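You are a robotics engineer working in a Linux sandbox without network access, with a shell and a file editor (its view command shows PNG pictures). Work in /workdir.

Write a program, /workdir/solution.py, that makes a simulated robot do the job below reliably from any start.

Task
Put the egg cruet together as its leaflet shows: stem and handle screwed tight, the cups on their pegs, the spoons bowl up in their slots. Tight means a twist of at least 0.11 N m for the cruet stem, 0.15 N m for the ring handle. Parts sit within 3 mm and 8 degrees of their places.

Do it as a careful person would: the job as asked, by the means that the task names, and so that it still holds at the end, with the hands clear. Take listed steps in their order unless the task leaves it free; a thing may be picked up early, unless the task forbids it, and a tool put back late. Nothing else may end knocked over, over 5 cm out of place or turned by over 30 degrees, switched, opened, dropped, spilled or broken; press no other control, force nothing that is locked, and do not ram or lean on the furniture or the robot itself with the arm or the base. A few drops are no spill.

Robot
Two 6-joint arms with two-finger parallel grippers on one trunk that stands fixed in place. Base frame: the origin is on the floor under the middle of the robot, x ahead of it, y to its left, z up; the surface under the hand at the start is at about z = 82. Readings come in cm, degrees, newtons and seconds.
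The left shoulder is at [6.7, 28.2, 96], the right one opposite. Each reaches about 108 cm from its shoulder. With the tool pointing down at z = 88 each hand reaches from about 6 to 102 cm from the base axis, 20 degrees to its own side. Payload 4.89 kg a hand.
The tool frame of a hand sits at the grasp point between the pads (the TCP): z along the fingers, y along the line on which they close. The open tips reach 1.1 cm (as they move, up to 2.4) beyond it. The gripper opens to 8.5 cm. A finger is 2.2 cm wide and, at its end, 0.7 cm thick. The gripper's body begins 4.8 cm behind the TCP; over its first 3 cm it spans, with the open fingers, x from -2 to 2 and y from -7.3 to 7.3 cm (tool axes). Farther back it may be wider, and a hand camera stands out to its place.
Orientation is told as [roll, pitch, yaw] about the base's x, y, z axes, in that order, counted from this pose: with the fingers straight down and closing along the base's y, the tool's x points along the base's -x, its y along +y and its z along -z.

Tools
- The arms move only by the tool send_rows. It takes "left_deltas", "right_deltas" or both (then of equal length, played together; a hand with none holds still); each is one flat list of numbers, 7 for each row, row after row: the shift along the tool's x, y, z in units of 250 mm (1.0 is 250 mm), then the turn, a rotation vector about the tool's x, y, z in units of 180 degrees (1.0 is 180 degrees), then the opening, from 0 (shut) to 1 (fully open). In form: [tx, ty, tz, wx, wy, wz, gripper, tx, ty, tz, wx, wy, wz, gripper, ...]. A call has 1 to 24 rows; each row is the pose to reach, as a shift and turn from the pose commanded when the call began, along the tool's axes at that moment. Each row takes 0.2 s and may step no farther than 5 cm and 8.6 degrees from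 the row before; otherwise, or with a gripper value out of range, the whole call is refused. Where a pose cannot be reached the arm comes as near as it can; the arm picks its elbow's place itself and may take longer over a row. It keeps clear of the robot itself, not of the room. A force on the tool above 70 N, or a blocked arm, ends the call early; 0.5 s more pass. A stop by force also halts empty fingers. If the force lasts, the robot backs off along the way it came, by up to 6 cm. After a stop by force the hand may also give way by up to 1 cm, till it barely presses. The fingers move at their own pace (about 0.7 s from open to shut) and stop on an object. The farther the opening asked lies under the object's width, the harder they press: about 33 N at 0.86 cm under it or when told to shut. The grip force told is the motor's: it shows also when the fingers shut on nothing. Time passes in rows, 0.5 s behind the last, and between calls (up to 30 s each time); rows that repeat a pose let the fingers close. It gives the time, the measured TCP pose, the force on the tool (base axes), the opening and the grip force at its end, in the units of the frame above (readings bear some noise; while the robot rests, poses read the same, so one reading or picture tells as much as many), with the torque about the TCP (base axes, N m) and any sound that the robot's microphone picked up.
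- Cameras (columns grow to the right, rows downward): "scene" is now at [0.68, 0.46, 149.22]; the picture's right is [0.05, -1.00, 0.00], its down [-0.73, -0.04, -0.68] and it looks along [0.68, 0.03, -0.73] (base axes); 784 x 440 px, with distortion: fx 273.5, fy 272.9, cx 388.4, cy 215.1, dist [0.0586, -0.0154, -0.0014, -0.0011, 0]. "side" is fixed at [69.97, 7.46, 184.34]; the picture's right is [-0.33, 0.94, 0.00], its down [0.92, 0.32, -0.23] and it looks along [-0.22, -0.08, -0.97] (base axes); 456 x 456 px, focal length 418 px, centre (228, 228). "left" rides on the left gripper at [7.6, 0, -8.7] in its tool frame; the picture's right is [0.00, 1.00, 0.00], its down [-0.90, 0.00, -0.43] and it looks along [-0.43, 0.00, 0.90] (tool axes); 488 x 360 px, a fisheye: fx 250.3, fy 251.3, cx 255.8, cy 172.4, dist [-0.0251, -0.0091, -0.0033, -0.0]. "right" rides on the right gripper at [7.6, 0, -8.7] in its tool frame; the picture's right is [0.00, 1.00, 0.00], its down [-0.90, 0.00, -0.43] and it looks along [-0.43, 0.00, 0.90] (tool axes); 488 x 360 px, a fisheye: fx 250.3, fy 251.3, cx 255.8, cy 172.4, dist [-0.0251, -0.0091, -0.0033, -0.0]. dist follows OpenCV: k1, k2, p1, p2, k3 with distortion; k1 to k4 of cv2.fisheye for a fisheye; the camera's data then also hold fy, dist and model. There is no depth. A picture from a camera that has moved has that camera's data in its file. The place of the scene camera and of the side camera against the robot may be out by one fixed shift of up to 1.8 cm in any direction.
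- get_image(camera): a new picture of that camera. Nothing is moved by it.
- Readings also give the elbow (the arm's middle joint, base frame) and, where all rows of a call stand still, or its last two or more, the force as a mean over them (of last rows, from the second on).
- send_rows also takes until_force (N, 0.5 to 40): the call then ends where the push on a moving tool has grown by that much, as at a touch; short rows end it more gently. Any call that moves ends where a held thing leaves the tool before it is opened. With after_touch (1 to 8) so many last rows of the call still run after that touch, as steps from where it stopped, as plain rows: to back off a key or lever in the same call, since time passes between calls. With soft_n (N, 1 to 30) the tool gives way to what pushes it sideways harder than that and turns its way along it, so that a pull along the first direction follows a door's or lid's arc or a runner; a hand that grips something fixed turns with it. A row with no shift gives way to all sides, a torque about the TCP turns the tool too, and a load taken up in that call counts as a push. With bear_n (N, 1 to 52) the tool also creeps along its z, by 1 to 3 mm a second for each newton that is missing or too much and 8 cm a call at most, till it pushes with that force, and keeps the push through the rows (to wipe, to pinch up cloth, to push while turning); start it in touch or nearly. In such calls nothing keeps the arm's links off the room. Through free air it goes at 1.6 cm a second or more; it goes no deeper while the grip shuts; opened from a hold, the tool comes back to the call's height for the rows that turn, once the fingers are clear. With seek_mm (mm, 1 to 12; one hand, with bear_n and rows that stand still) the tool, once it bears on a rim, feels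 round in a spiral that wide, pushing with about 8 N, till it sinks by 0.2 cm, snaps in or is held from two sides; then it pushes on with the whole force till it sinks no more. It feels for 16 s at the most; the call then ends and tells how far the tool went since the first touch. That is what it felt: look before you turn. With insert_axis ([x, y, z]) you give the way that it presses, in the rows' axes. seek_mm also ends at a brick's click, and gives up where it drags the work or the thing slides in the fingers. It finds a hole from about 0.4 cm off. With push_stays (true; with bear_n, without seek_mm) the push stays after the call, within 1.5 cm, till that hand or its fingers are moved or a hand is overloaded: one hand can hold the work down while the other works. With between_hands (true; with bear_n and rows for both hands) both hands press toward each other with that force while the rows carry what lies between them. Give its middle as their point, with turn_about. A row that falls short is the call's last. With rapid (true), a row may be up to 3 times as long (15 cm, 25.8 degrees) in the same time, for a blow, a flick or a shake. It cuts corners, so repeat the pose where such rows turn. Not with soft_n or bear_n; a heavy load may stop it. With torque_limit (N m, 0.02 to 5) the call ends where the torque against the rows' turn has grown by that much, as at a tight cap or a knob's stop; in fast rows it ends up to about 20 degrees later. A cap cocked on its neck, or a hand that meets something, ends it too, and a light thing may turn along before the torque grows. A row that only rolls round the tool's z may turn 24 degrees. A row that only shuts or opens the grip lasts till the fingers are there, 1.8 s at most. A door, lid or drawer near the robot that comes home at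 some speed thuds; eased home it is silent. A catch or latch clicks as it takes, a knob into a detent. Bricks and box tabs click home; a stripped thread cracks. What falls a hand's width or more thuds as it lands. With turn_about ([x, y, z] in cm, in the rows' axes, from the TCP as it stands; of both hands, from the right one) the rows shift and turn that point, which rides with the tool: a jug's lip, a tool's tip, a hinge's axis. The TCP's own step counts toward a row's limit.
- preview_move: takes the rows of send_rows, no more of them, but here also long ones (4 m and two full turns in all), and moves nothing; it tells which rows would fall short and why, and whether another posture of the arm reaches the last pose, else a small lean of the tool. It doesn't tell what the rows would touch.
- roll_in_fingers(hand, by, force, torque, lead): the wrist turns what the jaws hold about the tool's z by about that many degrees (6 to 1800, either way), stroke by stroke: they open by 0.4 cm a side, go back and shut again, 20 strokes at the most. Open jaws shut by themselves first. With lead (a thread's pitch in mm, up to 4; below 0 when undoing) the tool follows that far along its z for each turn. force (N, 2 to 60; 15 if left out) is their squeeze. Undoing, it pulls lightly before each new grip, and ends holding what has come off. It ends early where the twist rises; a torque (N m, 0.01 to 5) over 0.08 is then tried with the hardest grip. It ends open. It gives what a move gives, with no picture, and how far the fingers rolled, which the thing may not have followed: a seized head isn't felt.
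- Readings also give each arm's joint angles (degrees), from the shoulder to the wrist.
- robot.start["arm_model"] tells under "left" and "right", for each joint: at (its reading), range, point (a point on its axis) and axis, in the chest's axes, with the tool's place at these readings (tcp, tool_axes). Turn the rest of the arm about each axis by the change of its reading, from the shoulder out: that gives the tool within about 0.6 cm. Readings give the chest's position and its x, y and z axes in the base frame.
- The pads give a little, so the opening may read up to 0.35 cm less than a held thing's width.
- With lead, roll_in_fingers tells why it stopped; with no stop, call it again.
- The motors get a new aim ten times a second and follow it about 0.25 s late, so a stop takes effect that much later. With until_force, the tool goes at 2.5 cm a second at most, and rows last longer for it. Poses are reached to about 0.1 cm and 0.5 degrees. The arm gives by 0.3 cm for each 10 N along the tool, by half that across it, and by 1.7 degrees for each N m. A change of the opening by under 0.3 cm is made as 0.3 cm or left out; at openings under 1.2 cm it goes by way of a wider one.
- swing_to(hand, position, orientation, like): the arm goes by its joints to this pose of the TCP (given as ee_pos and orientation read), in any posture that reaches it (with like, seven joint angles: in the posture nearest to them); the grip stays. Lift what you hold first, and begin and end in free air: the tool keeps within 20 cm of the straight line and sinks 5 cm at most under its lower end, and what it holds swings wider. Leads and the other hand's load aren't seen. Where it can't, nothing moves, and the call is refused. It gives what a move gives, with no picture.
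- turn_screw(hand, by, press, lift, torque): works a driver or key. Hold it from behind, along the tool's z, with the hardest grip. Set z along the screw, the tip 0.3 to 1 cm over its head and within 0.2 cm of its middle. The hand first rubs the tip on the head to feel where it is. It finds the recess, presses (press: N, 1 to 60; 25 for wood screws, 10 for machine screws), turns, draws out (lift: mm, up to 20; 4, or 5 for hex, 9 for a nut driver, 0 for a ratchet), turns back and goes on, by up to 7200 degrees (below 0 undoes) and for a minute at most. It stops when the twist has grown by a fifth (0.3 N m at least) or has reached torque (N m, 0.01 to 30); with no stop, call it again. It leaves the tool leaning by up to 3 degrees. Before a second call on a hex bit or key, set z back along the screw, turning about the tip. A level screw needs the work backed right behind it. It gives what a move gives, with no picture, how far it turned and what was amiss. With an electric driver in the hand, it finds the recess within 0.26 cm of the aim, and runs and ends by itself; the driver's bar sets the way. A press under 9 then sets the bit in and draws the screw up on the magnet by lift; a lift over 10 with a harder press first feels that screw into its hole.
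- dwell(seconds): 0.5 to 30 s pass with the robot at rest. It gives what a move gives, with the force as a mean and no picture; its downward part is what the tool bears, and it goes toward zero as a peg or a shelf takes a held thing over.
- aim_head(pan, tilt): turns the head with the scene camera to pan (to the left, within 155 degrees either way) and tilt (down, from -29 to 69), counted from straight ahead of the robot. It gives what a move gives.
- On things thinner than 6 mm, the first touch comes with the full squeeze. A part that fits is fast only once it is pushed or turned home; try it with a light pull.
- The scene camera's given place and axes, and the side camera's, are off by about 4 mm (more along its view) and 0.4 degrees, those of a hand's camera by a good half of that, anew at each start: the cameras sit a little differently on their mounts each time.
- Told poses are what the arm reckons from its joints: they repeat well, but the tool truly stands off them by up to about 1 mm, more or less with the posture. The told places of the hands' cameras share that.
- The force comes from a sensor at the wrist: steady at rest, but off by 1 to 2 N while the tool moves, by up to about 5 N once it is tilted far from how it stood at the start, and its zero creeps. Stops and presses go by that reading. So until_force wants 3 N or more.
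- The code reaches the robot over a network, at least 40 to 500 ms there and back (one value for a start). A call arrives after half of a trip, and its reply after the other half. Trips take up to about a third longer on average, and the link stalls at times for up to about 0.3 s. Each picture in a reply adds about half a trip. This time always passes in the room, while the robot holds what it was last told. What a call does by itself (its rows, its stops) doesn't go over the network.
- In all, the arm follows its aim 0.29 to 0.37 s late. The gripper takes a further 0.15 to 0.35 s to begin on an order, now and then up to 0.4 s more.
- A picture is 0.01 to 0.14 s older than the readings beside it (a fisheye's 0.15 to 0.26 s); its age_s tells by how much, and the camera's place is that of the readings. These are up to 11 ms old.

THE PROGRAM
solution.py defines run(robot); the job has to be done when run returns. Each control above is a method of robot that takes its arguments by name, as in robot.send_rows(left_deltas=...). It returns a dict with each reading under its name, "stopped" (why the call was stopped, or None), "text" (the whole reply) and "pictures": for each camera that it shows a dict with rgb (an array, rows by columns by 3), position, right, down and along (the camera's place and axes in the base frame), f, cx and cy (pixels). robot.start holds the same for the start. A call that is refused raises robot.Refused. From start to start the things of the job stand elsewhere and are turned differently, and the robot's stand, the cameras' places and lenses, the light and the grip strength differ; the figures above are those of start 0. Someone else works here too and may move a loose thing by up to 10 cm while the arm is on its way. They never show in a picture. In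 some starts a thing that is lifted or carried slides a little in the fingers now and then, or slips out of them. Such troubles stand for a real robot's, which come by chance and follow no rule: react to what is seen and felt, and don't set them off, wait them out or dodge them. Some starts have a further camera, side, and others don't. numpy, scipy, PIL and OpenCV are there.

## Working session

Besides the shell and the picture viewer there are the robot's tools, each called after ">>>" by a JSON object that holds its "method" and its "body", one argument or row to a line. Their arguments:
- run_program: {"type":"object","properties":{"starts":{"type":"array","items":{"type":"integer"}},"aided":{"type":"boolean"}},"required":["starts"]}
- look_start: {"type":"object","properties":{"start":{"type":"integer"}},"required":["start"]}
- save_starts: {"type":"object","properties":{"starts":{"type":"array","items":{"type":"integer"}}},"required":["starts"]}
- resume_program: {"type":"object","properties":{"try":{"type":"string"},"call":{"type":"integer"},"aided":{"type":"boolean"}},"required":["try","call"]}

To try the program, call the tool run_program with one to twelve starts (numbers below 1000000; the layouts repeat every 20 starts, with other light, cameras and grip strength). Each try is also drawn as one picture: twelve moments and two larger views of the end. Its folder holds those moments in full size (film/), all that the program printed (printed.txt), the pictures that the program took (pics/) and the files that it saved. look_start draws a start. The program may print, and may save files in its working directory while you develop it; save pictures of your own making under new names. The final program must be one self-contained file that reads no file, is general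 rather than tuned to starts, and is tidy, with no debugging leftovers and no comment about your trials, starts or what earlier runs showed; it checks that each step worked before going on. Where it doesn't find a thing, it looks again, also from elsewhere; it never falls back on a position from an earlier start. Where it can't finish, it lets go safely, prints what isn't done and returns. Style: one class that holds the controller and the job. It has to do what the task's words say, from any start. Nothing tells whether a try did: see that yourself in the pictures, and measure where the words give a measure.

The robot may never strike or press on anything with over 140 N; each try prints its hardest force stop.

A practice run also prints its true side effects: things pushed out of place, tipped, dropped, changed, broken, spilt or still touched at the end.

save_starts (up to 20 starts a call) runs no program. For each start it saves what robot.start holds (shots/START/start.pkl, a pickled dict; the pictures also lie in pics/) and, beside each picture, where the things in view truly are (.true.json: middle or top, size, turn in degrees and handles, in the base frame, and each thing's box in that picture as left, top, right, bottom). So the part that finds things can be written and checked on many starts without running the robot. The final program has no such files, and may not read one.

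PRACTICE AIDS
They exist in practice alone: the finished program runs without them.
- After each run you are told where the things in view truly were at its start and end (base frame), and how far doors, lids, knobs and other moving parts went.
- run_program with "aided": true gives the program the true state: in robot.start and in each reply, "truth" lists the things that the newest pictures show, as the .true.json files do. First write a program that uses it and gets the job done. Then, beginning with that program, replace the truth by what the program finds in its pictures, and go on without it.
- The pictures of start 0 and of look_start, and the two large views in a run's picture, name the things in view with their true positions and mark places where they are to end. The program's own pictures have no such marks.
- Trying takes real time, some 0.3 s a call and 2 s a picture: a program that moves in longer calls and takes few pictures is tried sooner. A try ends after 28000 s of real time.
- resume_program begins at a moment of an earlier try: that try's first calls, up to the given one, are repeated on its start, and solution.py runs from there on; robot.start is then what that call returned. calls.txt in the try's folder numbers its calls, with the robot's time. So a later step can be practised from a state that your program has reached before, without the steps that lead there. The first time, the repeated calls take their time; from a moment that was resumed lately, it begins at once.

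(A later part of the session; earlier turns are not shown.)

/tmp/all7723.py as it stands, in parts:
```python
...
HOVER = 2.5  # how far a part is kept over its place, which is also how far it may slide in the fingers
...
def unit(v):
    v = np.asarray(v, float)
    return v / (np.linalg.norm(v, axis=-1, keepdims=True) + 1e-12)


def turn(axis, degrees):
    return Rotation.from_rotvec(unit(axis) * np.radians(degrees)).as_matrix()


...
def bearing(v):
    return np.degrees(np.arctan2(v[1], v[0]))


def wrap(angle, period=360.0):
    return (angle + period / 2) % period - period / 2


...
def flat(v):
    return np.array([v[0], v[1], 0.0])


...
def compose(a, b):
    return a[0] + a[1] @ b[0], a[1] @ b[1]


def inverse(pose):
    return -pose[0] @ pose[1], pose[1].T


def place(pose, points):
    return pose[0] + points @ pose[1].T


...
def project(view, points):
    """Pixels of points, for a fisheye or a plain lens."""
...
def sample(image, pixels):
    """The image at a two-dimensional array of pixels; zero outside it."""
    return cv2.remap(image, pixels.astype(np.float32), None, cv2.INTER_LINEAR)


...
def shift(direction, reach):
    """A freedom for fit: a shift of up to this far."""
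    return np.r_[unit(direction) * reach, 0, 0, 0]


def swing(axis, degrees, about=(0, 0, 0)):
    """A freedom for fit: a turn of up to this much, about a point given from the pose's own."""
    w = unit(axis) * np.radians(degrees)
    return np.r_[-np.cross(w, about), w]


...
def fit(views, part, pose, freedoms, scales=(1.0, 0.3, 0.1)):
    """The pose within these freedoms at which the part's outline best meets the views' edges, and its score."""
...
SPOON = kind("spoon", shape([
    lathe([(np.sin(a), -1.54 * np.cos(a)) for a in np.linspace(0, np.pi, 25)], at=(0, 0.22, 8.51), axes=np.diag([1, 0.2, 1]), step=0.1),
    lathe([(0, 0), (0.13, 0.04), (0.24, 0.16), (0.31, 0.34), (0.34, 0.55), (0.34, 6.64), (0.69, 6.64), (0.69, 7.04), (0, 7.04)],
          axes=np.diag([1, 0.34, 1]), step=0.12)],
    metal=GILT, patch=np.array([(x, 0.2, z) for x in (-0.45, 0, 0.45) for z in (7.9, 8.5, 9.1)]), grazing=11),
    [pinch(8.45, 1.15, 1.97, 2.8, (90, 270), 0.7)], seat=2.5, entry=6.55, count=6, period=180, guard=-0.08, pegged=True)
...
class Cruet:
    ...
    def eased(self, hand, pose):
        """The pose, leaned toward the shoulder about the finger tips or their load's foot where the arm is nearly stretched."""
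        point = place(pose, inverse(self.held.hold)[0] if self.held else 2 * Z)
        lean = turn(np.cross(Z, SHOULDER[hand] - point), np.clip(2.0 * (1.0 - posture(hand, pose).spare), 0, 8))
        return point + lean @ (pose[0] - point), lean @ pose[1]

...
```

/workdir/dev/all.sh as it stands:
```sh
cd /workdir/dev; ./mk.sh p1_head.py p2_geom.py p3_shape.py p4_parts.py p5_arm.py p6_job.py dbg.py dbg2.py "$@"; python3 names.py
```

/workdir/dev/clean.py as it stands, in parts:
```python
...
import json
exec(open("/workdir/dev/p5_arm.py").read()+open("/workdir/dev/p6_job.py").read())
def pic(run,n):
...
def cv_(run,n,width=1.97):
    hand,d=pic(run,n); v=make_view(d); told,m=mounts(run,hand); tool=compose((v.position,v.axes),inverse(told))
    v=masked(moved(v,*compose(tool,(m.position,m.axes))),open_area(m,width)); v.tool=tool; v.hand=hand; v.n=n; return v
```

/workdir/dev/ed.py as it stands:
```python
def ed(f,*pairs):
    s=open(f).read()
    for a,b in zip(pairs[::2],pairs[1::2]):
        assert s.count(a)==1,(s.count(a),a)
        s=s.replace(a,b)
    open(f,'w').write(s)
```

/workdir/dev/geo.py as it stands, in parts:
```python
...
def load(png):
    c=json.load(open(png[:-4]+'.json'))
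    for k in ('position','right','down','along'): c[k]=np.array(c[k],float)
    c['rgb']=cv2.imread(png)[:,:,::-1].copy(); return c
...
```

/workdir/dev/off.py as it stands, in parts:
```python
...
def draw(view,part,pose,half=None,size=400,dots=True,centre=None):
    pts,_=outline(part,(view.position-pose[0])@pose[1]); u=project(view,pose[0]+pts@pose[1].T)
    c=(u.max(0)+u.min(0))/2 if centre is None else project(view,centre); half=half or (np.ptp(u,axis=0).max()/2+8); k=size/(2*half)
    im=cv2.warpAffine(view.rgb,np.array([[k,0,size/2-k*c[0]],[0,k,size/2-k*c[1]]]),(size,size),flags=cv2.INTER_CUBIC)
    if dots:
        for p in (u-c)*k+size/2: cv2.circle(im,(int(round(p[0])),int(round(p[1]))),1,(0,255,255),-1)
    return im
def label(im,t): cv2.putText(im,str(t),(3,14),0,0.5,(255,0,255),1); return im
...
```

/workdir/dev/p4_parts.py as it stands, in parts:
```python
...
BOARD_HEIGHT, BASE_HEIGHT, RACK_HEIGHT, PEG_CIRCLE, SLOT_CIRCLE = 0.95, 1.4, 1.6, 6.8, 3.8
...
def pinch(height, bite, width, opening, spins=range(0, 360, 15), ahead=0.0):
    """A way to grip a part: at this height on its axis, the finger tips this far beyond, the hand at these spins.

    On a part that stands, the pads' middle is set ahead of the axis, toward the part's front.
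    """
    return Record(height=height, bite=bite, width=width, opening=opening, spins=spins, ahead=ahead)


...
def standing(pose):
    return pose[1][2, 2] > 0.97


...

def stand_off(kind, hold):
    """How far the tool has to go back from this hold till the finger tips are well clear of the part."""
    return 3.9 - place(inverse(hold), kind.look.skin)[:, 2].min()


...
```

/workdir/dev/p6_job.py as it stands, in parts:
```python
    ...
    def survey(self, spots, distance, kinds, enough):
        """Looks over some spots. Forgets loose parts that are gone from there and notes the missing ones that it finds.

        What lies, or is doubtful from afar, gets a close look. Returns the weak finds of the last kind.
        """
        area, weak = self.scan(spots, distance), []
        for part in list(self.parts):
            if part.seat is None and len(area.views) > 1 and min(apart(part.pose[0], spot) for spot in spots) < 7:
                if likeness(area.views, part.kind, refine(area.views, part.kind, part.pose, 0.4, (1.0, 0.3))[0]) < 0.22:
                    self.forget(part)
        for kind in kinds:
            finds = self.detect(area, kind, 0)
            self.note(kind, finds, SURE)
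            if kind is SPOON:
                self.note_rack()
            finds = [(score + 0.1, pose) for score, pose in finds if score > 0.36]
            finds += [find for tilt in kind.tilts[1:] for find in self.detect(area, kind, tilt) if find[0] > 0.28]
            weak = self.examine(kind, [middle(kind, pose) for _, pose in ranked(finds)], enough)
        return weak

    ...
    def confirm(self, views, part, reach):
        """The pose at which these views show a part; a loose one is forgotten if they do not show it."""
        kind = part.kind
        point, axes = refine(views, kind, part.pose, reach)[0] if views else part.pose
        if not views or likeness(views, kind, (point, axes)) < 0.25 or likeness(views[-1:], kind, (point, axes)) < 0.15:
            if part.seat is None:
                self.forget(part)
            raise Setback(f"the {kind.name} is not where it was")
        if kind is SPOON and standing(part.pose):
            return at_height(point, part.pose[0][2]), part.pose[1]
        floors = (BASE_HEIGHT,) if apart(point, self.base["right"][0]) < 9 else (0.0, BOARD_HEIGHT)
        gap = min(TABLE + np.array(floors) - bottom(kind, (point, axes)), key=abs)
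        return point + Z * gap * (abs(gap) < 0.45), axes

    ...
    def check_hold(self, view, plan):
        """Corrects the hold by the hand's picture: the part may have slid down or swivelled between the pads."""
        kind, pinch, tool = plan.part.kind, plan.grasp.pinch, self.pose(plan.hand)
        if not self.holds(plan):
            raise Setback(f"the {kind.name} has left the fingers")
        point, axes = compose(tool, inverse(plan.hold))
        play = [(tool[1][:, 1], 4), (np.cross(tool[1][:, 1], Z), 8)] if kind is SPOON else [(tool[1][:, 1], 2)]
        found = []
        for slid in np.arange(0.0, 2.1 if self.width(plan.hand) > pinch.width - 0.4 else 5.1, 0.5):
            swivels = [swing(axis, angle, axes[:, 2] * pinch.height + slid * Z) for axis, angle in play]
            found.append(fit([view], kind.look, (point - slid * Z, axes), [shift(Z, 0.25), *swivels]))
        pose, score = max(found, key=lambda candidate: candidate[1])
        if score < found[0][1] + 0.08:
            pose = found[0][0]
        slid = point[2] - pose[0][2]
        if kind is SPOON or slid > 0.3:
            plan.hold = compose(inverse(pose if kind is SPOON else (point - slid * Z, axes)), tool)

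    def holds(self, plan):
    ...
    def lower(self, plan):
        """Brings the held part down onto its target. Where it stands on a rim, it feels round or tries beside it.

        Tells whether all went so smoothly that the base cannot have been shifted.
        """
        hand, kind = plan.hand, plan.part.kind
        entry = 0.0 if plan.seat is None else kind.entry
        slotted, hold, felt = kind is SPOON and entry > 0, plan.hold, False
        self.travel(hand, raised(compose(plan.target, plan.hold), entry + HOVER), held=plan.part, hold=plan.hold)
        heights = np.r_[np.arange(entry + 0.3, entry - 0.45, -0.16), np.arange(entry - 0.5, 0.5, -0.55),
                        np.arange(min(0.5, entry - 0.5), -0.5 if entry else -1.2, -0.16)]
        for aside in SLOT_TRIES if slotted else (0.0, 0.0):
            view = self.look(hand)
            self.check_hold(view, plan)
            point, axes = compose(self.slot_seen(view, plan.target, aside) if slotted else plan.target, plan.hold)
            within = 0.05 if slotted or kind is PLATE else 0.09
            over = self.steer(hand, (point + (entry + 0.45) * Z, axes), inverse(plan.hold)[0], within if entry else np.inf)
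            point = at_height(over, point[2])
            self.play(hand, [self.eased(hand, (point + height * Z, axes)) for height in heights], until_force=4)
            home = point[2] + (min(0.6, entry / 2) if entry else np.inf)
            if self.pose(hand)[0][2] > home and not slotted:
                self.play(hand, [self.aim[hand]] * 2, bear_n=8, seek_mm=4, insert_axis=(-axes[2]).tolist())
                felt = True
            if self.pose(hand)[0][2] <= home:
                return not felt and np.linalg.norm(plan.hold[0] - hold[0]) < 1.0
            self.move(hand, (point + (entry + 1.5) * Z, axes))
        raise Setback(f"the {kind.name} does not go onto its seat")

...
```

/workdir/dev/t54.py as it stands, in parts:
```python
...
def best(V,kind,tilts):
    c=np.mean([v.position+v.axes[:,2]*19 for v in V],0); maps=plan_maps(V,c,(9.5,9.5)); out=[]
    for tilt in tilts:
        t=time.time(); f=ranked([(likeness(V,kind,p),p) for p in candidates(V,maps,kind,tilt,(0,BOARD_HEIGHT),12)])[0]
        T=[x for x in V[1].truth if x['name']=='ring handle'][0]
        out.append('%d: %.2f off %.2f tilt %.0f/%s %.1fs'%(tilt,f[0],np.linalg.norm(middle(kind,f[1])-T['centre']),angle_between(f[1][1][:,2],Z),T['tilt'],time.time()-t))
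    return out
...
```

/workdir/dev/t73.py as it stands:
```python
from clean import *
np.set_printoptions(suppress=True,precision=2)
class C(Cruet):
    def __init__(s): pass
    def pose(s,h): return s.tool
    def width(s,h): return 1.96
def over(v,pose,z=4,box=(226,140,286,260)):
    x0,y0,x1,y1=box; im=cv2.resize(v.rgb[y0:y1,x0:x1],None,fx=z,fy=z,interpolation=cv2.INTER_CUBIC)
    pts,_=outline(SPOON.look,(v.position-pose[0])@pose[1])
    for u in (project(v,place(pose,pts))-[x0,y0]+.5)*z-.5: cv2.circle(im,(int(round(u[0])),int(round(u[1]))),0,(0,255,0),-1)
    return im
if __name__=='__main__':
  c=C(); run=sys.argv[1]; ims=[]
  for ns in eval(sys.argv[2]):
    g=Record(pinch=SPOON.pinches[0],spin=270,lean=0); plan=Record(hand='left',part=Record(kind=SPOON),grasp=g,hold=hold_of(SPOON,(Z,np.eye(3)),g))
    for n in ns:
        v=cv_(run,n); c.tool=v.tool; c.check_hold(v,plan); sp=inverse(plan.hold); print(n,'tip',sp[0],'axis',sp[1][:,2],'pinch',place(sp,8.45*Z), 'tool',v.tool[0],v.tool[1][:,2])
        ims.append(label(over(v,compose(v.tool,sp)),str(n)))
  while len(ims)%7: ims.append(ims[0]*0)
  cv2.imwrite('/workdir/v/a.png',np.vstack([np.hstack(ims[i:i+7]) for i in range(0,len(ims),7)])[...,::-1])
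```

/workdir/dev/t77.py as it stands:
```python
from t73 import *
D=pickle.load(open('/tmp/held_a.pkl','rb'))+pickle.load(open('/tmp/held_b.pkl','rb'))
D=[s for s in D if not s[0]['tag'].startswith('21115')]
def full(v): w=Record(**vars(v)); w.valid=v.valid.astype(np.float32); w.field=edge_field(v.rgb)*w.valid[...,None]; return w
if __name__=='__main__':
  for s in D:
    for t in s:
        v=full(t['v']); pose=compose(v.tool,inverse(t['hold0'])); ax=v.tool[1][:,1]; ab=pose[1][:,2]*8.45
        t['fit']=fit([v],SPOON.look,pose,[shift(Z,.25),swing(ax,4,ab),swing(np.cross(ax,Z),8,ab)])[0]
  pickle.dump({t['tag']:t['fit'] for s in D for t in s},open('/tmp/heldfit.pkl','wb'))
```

```bash
cd /workdir/dev; for r in ../runs/02[0124]_*; do awk -v r=${r:8} '/> carry/{f=($0 ~ /part=spoon/ && $0 !~ /part=spoon@<[^>]*z\[ ?-?0\. +-?0\. +1\.\]/)} f && /TRUE (confirm|hold|shown) spoon/ && c++<8 {print r,$0} /> carry/{c=0} /> inspect/{f=0}' $r/log.txt; done | cut -c1-140; cat > t83.py <<'E'
from t73 import *
ims=[]
fs=sorted(int(os.path.basename(f).split('_')[0]) for f in glob.glob('/workdir/runs/025_start202/pics/*.png')); ns=[n for n in fs if 550<n<592]; print(ns)
for n in ns:
    v=cv_('025_start202',n); ims.append(label(cv2.resize(v.rgb[110:290,206:306],None,fx=3,fy=3,interpolation=2),n))
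ims=(ims+[ims[0]*0]*8)[:8]
cv2.imwrite('/workdir/v/a.png',np.vstack([np.hstack(ims[:4]),np.hstack(ims[4:])])[...,::-1])
E
python3 t83.py
```

```text
024_start117      . TRUE confirm spoon true-model [26.27 -9.26  0.45] tilt 89/91 yaw 114.0/-168
024_start117    . TRUE confirm spoon true-model [ 23.61 -11.08   0.77] tilt 89/90 yaw 114.0/88
024_start117    . TRUE confirm spoon true-model [ 27.67 -16.31  -0.17] tilt 89/89 yaw 114.0/-174
024_start120      . TRUE confirm spoon true-model [-0.24 -0.02  1.17] tilt 107/97 yaw -103.0/-103
024_start120    . TRUE shown spoon true-model [ 1.97 -3.36  0.08] tilt 0/0 yaw -30.0/90
[552, 554, 560, 566, 570, 575, 582, 588, 591]
```

View /workdir/v/a.png

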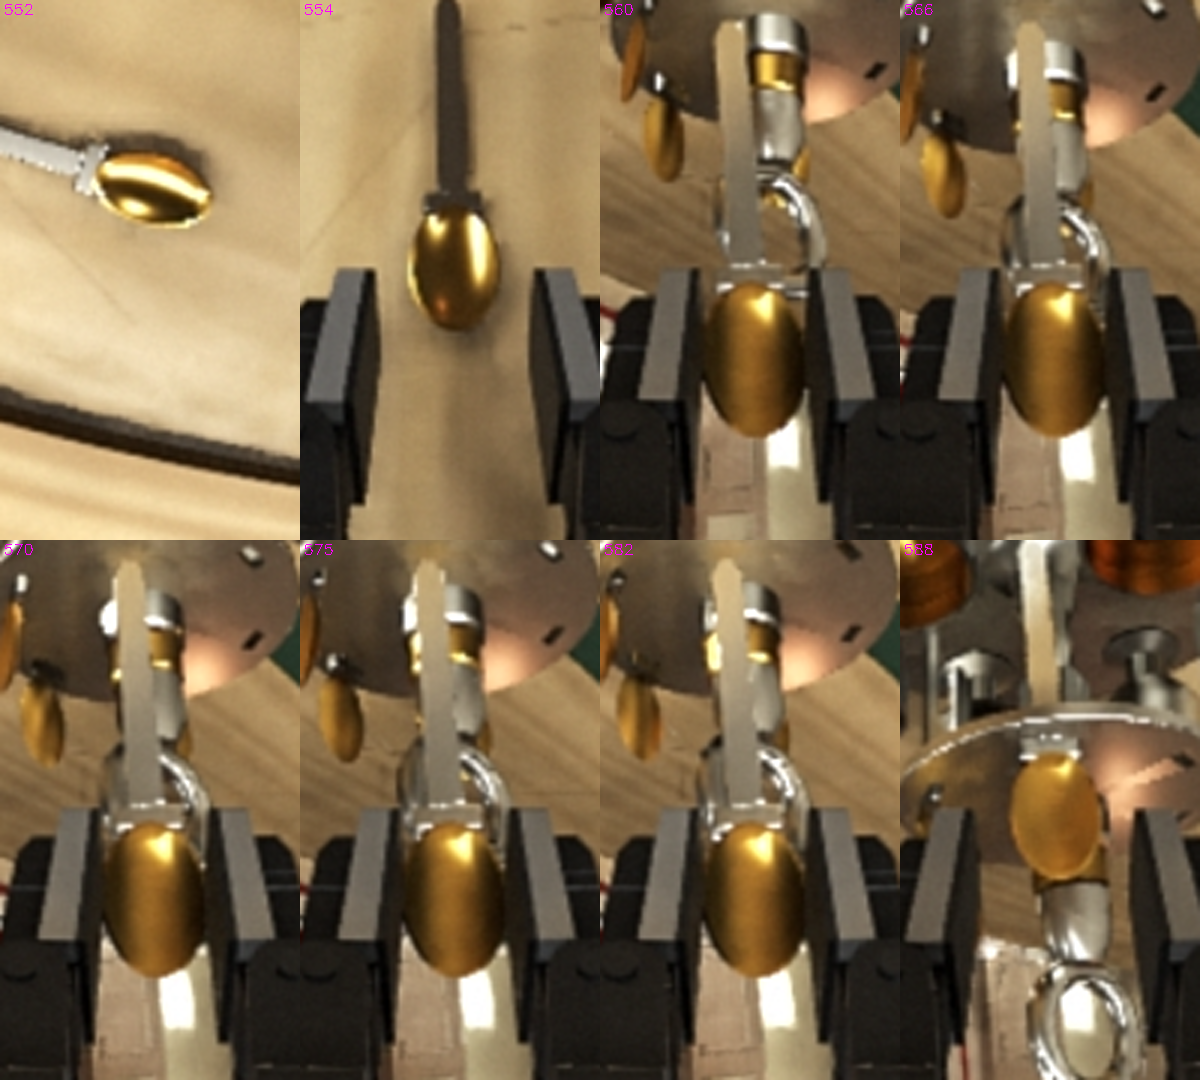

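```bash
cd /workdir/dev; cat > t84.py <<'E'
from t73 import *
def go(v,pose,tag):
    ax=v.tool[1][:,1]; o=[]
    for sp in (-8,0,8):
        p=pose[0],pose[1]@turn(Z,sp); ab=p[1][:,2]*8.45
        f,s=fit([v],SPOON.look,p,[shift(Z,.25),swing(ax,2,ab),swing(np.cross(ax,Z),8,ab),swing(p[1][:,2],10)])
        o.append('%.1f (%.2f)'%(wrap(bearing(ax@f[1]),180),s))
    print(tag,'start %.1f'%wrap(bearing(ax@pose[1]),180),*o)
for n in (560,566,570,575,582):
    v=cv_('025_start202',n); best=[]
    for sg in (1,-1):
        y=unit(flat(v.tool[1][:,0]))*sg; A=np.c_[np.cross(y,Z),y,Z]
        for x in (-.5,0,.5,1):
            for z in (1.5,2.2):
                p=place(v.tool,np.array([x,0,z]))-8.45*Z,A; ab=8.45*Z
                best.append(fit([v],SPOON.look,p,[shift(Z,.5),shift(y,.4),swing(X,4,ab),swing(Y,4,ab)]))
    p,s=max(best,key=lambda b:b[1]); go(v,p,n)
for run,ns in (('023_start156',range(128,133)),('024_start120',[110])):
    for n in ns:
        v=dv(run,n); go(v,compose(v.tool,inverse(pickle.load(open(f'/workdir/runs/{run}/h{n:03d}.pkl','rb'))[2])),(run,n))
E
python3 t84.py; ./L 024_120 0 2000 'view 1(09|10|11)' 100; grep -n 'view 110' -B12 -A22 ../runs/024_start120/log.txt | cut -c1-200
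```

```text
560 start 0.0 -4.1 (0.64) -4.7 (0.64) -5.9 (0.64)
566 start 2.5 -3.5 (0.59) -7.7 (0.61) -7.5 (0.61)
570 start 2.8 1.6 (0.64) -0.4 (0.64) -0.9 (0.64)
575 start 2.6 10.7 (0.57) 10.1 (0.56) 8.3 (0.55)
582 start 2.9 0.9 (0.57) -0.8 (0.58) -2.2 (0.58)
('023_start156', 128) start 1.2 2.5 (0.54) -1.9 (0.55) -5.7 (0.55)
('023_start156', 129) start 1.2 -2.2 (0.53) -10.7 (0.57) -13.7 (0.56)
('023_start156', 130) start 1.2 1.2 (0.57) -4.6 (0.57) -8.6 (0.58)
('023_start156', 131) start 1.2 -0.6 (0.58) -3.8 (0.59) -8.0 (0.60)
('023_start156', 132) start 1.2 -1.0 (0.57) -5.7 (0.57) -8.2 (0.59)
('024_start120', 110) start 4.3 9.7 (0.59) 3.0 (0.57) -3.4 (0.55)
. view 109 right
. view 110 right
. view 111 right
864-     . t=999.5 r n=15  [50.7, -7.76, 97.29] [0.1, -11.8, 97.8] F [0.2, 0.2, -0.3] Tz 0.03 w 8.52 
865-     . view 108 right 
866-     . t=1003.9 r n=14  [46.0, 0.76, 85.9] [-0.1, 54.6, 167.9] F [0.5, 1.5, -0.2] Tz -0.12 w 2.79 
867-     . view 109 right 
868-     . likeness 0.40 last 0.45
869-     . TRUE confirm spoon true-model [-0.24 -0.02  1.17] tilt 107/97 yaw -103.0/-103
870-     . t=1006.8 r n=7 {'until_force': 5} [48.45, 0.32, 84.22] [-0.2, 56.9, 166.1] F [0.2, 2.1, 0.4] Tz -0.2 w 2.79 
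871-    . t=1008.3 r n=1  [48.46, 0.32, 84.23] [-0.2, 56.9, 166.1] F [0.1, 1.7, 1.3] Tz -0.16 w 2.0 
872-    . t=1009.9 r n=3  [48.44, 0.25, 86.75] [-0.2, 56.9, 166.1] F [0.6, 1.6, -1.0] Tz -0.19 w 2.0 
873-   > lower t=1010 {hand=right part=spoon@<[57.88 -2.07 83.13] z[-0.96  0.24 -0.12] x[-0.23 -0.97 -0.08]> grasp={pinch={height=8.45 bite=1.15 width=1.97 opening=2.80 spins=[90,270] ahead=0.70} spin
874-    . t=1016.0 r n=24  [42.43, -2.17, 102.57] [-21.1, -37.1, 33.5] F [0.9, 1.7, -0.9] Tz -0.13 w 1.96 
875-    . t=1018.5 r n=8  [55.4, -2.46, 104.47] [0.0, -39.9, 4.0] F [0.2, 1.2, -0.3] Tz -0.08 w 1.96 
876:    . view 110 right 
877-    . TRUE hold0 spoon true-model [-1.15  0.2   0.33] tilt 11/0 yaw 92.0/90
878-    . fit [view110] <[56.76 -1.68 95.12] z[ 0.1  -0.07  0.99] x[0.01 1.   0.07]> moved [-0.87  0.61  0.18] score 0.59 [0.59]
879-    . fit [view110] <[57.25 -1.6  94.39] z[ 0.05 -0.08  1.  ] x[0.01 1.   0.08]> moved [-0.39  0.69 -0.06] score 0.18 [0.18]
880-    . fit [view110] <[57.15 -1.55 93.77] z[ 0.05 -0.08  1.  ] x[0.01 1.   0.08]> moved [-0.48  0.74 -0.18] score 0.18 [0.18]
881-    . fit [view110] <[56.68 -1.52 93.18] z[ 0.1  -0.08  0.99] x[0.01 1.   0.08]> moved [-0.95  0.77 -0.26] score 0.03 [0.03]
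882-    . fit [view110] <[56.95 -1.51 93.07] z[ 0.07 -0.08  0.99] x[0.01 1.   0.08]> moved [-0.68  0.78  0.13] score 0.03 [0.03]
883-    . TRUE hold1 spoon true-model [-0.79 -0.05  0.19] tilt 11/7 yaw 92.0/89
884-    > slot_seen t=1018 view110 <[57.63 -2.24 85.9 ] z[0. 0. 1.] x[0. 1. 0.]> 0
885-     . fit [view110] <[61.45 -2.25 92.1 ] z[0. 0. 1.] x[-1.  0.  0.]> moved [0.03 0.01 0.  ] score 0.52 [0.52]
886-     = <[57.65 -2.24 85.9 ] z[0. 0. 1.] x[0. 1. 0.]>
887-    > steer t=1018 right <[ 55.31  -2.34 102.08] z[ 0.72 -0.01 -0.7 ] x[-0.69 -0.11 -0.71]> [4.91 0.68 8.08] 0.05
888-     . t=1021.1 r n=4  [55.29, -2.3, 102.12] [-6.1, -45.5, 8.3] F [0.9, 1.1, 0.3] Tz -0.05 w 1.96 
889-     . t=1023.0 r n=5  [55.3, -2.43, 102.09] [-6.1, -45.5, 8.3] F [0.5, 1.9, 0.1] Tz -0.15 w 1.96 
890-     = [ 55.33  -2.42 102.08]
891-    . t=1028.2 r n=23 {'until_force': 4} [55.29, -2.4, 95.4] [-6.1, -45.5, 8.3] F [0.7, 1.3, -0.3] Tz -0.07 w 1.96 STOP stopped in row 21 (right hand): the force on the tool changed by as much as 
892-    = True
893-   . t=1029.8 r n=1  [55.39, -2.41, 95.41] [-6.1, -45.5, 8.3] F [1.0, 1.5, 0.5] Tz -0.08 w 2.79 
894-   . t=1031.4 r n=3  [53.22, -2.4, 97.44] [-6.1, -45.5, 8.3] F [0.6, 1.3, -0.4] Tz -0.1 w 2.79 
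895-   . view 111 right 
896-   . shown spoon 3 [0.41]
897-   . TRUE shown spoon true-model [ 1.97 -3.36  0.08] tilt 0/0 yaw -30.0/90
898-   > inspect t=1031
```

```bash
cd /workdir/dev; python3 - <<'E'
from t73 import *
for n in (554,560,566,570,575,582,588):
    v=cv_('025_start202',n); print(n,v.tool[0],'y',v.tool[1][:,1],round(bearing(v.tool[1][:,1]),1),'z',v.tool[1][:,2])
E
grep -h 'TRUE confirm spoon' ../runs/024_*/log.txt | grep -v 'tilt 0/0' | head
```

```text
554 [45.67  8.34 85.8 ] y [-0.99 -0.11  0.  ] -174.0 z [ 0.09 -0.83 -0.55]
560 [ 70.45  -8.24 104.56] y [ 0.84 -0.54  0.  ] -32.7 z [-0.31 -0.48 -0.82]
566 [ 70.36  -8.3  103.71] y [ 0.84 -0.54  0.07] -32.9 z [-0.26 -0.5  -0.83]
570 [ 70.48  -8.22 103.61] y [ 0.84 -0.54  0.07] -32.9 z [-0.25 -0.49 -0.83]
575 [ 70.36  -8.45 103.61] y [ 0.84 -0.54  0.07] -32.9 z [-0.25 -0.49 -0.83]
582 [ 70.38  -8.44 103.65] y [ 0.84 -0.54  0.07] -32.9 z [-0.25 -0.5  -0.83]
588 [71.26 -6.52 98.12] y [ 0.84 -0.54  0.08] -32.9 z [-0.25 -0.5  -0.83]
   . TRUE confirm spoon true-model [  9.86 -24.62   0.92] tilt 102/91 yaw -170.0/95
   . TRUE confirm spoon true-model [-0.21 -0.04  0.74] tilt 102/97 yaw -170.0/7
   . TRUE confirm spoon true-model [ 14.77 -21.6    0.53] tilt 87/92 yaw 124.0/84
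   . TRUE confirm spoon true-model [ 18.97 -27.77  -1.16] tilt 87/88 yaw 124.0/-176
   . TRUE confirm spoon true-model [ 24.53 -24.69   0.54] tilt 87/86 yaw 124.0/1
   . TRUE confirm spoon true-model [ 23.75 -11.07   0.73] tilt 89/87 yaw 114.0/89
     . TRUE confirm spoon true-model [26.27 -9.26  0.45] tilt 89/91 yaw 114.0/-168
   . TRUE confirm spoon true-model [ 23.61 -11.08   0.77] tilt 89/90 yaw 114.0/88
   . TRUE confirm spoon true-model [ 27.67 -16.31  -0.17] tilt 89/89 yaw 114.0/-174
     . TRUE confirm spoon true-model [-0.24 -0.02  1.17] tilt 107/97 yaw -103.0/-103
```

```bash
cd /workdir/dev; for r in ../runs/02[1234]_*; do awk -v r=${r:8} '/> lower/{f=($0 ~ /part=spoon/)} f && /until_force.: 4/ {l=$0} f && /^ +(= True|= False)/ {print r, l; f=0}' $r/log.txt; done > /tmp/a.txt; wc -l < /tmp/a.txt; grep -vc STOP /tmp/a.txt; grep -o 'STOP stopped in row [0-9]*' /tmp/a.txt | sort | uniq -c; grep -v STOP /tmp/a.txt | cut -c1-170 | head -20; sed -n '551,559p' ../runs/025_start206/calls.txt; sed -n '472,477p' ../runs/025_start206/calls.txt
```

```text
196
1
      2 STOP stopped in row 21
     18 STOP stopped in row 22
    175 STOP stopped in row 23
023_start156     . t=1068.8 l n=10 {'until_force': 4} [42.39, -2.73, 86.39] [0.0, 59.3, 54.3] F [-0.8, 1.1, 1.2] Tz 0.22 w 1.95 
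551 1153.9 s get_image
552 1155.6 s send_rows
553 1157.5 s send_rows
554 1159.4 s send_rows
555 1161.4 s send_rows
556 1167.1 s send_rows
557 1168.6 s send_rows
558 1170.1 s send_rows
559 1170.4 s get_image
472 1026.9 s get_image
473 1028.6 s send_rows
474 1034.4 s send_rows
475 1036.0 s send_rows
476 1037.5 s send_rows
477 1037.8 s get_image
```

```bash
cd /workdir/dev; python3 - <<'E'
from ed import ed
ed('p4_parts.py','''def stand_off(kind, hold):''','''def follow_tip(view, pose, pivot):
    """A held spoon's pose, swung about a pivot till its tip lies where the even colour of its handle ends in the view."""
    across = pose[1][:, 0]
    across = across * np.sign(np.cross(across, pose[0] - pivot) @ (view.position - pivot))
    angles = np.arange(-10, 12, 0.1)
    turns = Rotation.from_rotvec(np.outer(angles, across), degrees=True).as_matrix()
    tip = pose[0] + np.outer(np.linspace(-0.15, 0.15, 5), across) - pivot
    colours = sample(view.rgb.astype(np.float32), project(view, pivot + tip @ turns.transpose(0, 2, 1))).mean(1)
    colours = 3 * colours - 2 * colours.mean(1, keepdims=True)
    change = np.linalg.norm(cv2.filter2D(colours, -1, np.repeat([[-1], [1]], 18, axis=0) / 18), axis=1)
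    for low, high in ((-2.5, 3.0), (-7.0, 7.0)):
        ends = np.flatnonzero((change > 23) & (low < angles) & (angles < high))
        if len(ends):
            swung = turn(across, angles[ends[0] + change[ends[0]:ends[0] + 25].argmax()] - 0.4)
            return pivot + swung @ (pose[0] - pivot), swung @ pose[1]
    return pose


def stand_off(kind, hold):''')
ed('p6_job.py','''        play = [(tool[1][:, 1], 4), (np.cross(tool[1][:, 1], Z), 8)] if kind is SPOON else [(tool[1][:, 1], 2)]
''','''        play = [(tool[1][:, 1], 2)]
        if kind is SPOON:
            play = [(tool[1][:, 1], 1 if standing(plan.part.pose) else 4), (np.cross(tool[1][:, 1], Z), 8)]
''','''        if kind is SPOON or slid > 0.3:
            plan.hold = compose(inverse(pose if kind is SPOON else (point - slid * Z, axes)), tool)
''','''        if kind is SPOON:
            plan.hold = compose(inverse(follow_tip(view, pose, place(pose, Z * pinch.height))), tool)
        elif slid > 0.3:
            plan.hold = compose(inverse((point - slid * Z, axes)), tool)
''','''        floors = (BASE_HEIGHT,)''','''        roll = wrap(bearing(axes[2]) - 90, 180)
        if kind is SPOON and abs(roll) < 13:  # it lies flat: so slight a roll does not show in a picture
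            axes = axes @ turn(Z, roll)
        floors = (BASE_HEIGHT,)''',
'''        Tells whether all went so smoothly that''','''        A spoon has to be felt to rest on its shoulder. Tells whether all went so smoothly that''',
'''-0.5 if entry else -1.2, -0.16)]''','''-0.7 if slotted else -0.5 if entry else -1.2, -0.16)]''',
'''            self.play(hand, [self.eased(hand, (point + height * Z, axes)) for height in heights], until_force=4)''',
'''            touched = self.play(hand, [self.eased(hand, (point + height * Z, axes)) for height in heights], until_force=4)''',
'''            if self.pose(hand)[0][2] <= home:''','''            if self.pose(hand)[0][2] <= home and (touched or not slotted):''',
'''(point + (entry + 1.5) * Z, axes))''','''(point + (entry + HOVER) * Z, axes))''')
E
awk 'length>128' p?_*.py; cat > t85.py <<'E'
from t77 import *
c=C(); E=[]; OK=[]; ims=[]
for s in D:
    plan=Record(hand='left',part=Record(kind=SPOON,pose=(Z,np.eye(3) if s[0]['tag'] not in ('24120/110','23156/128') else turn(X,90))),grasp=Record(pinch=SPOON.pinches[0]),hold=s[0]['hold0']); xs=[]
    for t in s:
        v=full(t['v']); c.tool=v.tool; c.check_hold(v,plan); p=compose(v.tool,inverse(plan.hold)); p0=compose(v.tool,inverse(t['hold0'])); fw=p0[1][:,1]*np.sign(p0[1][:,1]@(v.position-p0[0]))
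        xs.append((p[0]-p0[0])@fw)
        if t['ok'] and t['tip'] is not None:
            OK.append((p[0]-t['tip'])@fw)
            if abs(OK[-1])>.09: ims.append(label(draw(v,SPOON.look,p,half=16,size=192,centre=p[0]),t['tag']+' %.2f'%OK[-1]))
    if len(s)>3 or np.ptp(xs)>.15: print(s[0]['tag'],' '.join('%+.0f'%(100*x) for x in xs))
print(np.percentile(OK,[0,1,5,25,50,75,95,99,100]),len(ims))
while len(ims)%8: ims.append(ims[0]*0)
cv2.imwrite('/workdir/v/a.png',np.vstack([np.hstack(ims[i:i+8]) for i in range(0,min(len(ims),24),8)])[...,::-1])
E
python3 t85.py
```

```text
    lathe([(1.61 + 0.35 * np.cos(a), 0.35 * np.sin(a)) for a in np.radians(range(0, 391, 30))], at=(0, 0, 3.78), axes=turn(X, 90), step=0.2)]),
    lathe([(np.sin(a), -1.54 * np.cos(a)) for a in np.linspace(0, np.pi, 25)], at=(0, 0.22, 8.51), axes=np.diag([1, 0.2, 1]), step=0.1),
            for pose in candidates(views, maps, kind, tilt, heights, 40 if kind is HANDLE and not tilt else self.missing(kind) + 11):
            if self.missing(kind) and len(seen) < 4 and not self.taken(point) and all(apart(point, other) > 5 for other in seen):
        A spoon has to be felt to rest on its shoulder. Tells whether all went so smoothly that the base cannot have been shifted.
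        plan.target = min(targets, key=lambda target: self.strain(room, plan.hand, compose(target, plan.hold), pinch.opening, 4, 2))
21107/101 +6 +6 +8 +9 +10
21107/109 +11 +15 +15 +13 +17
21107/135 +19 +18 +16 +19
21119/167 +4 -5 +3 -3
22124/100 +7 +3 +17 +6 +19 +15 +35 +17
23152/99 +4 +2 -2 +0 -3 +14
23156/101 +13 +7 -1 +6 +4 +20 +11 +13 +16 +13 +22 +15 +23 +11 +28
23156/128 -28 +63 -20 -22 -20
23157/88 +5 +6 -7 -1
23158/116 +12 +17 +18 +19 +19 +13
23158/125 +5 +2 +20 +11
24109/137 +4 -4 -6 +14 -0 +1
25202/451 +3 +4 -0 +4 +5 +5 +7 +6 +4 +6 +5 +6 +8 +7 +16
25205/444 +3 +12 +20 +9 +29 +31 +32 +37 +52 +27 +22 +28 +43 +50 +42
25206/493 +11 +6 +0 +7 +7 +3
25206/536 +5 +1 +21 +20 +21 +6 +10 +4 +8 +7 +7 +8 +4
25209/436 +9 +5 +16 +4 +5 +23
25209/495 +9 +1 +1 +5 +4 +15
25211/492 +5 +3 +4 +6
[-0.17 -0.06 -0.04 -0.02  0.    0.02  0.05  0.1   0.59] 9
```

```bash
cd /workdir/dev; ls; cat mk.sh; cat all.sh; cat go2.sh; wc -l p*.py
```

```text
L
LN.npy
all.sh
bak019
bak021
bak022
bak023
bak024
bak025
base.pkl
cands.pkl
clean.py
close_true.pkl
dbg.py
dbg2.py
e1.py
e10.py
e11.py
e2.py
e3.py
e4.py
e5.py
e6.py
e7.py
e8.py
e9.py
ed.py
fake.py
geo.py
geo0.py
go.sh
go14.sh
go2.sh
inject.py
lib0.py
lying.pkl
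mk.sh
names.py
off.py
old_p6.txt
p1_head.py
p2_geom.py
p3_shape.py
p4_parts.py
p5_arm.py
p6_job.py
replay.py
ring0.py
stockonly.py
t1.py
t10.py
t11.py
t12.py
t13.py
t14.py
t15.py
t16.py
t17.py
t18.py
t19.py
t2.py
t20.py
t21.py
t22.py
t23.py
t24.py
t25.py
t26.py
t27.py
t28.py
t29.py
t3.py
t30.py
t31.py
t32.py
t33.py
t34.py
t35.py
t36.py
t37.py
t38.py
t39.py
t4.py
t40.py
t41.py
t42.py
t43.py
t44.py
t45.py
t46.py
t47.py
t48.py
t49.py
t5.py
t50.py
t51.py
t52.py
t53.py
t54.py
t55.py
t56.py
t57.py
t58.py
t59.py
t6.py
t60.py
t61.py
t62.py
t63.py
t64.py
t65.py
t66.py
t67.py
t68.py
t69.py
t7.py
t70.py
t71.py
t72.py
t73.py
t74.py
t75.py
t76.py
t77.py
t78.py
t79.py
t8.py
t80.py
t81.py
t82.py
t83.py
t84.py
t85.py
t9.py
t_base.py
t_cal.py
t_gauge.py
t_grip.py
tries025.pkl
x_arm.py
x_exp.py
#!/bin/bash
# mk.sh files... : concatenate into solution.py
cd /workdir/dev; cat "$@" | grep -v '^from geo' > ../solution.py
cd /workdir/dev; ./mk.sh p1_head.py p2_geom.py p3_shape.py p4_parts.py p5_arm.py p6_job.py dbg.py dbg2.py "$@"; python3 names.py
export OMP_NUM_THREADS=1 OPENBLAS_NUM_THREADS=1
(python3 $1 0 > /tmp/a.txt & python3 $1 1 > /tmp/b.txt; wait); cat /tmp/a.txt /tmp/b.txt | sort | grep -E "$2"
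   38 p1_head.py
  275 p2_geom.py
  229 p3_shape.py
  255 p4_parts.py
  251 p5_arm.py
  607 p6_job.py
 1655 total
```

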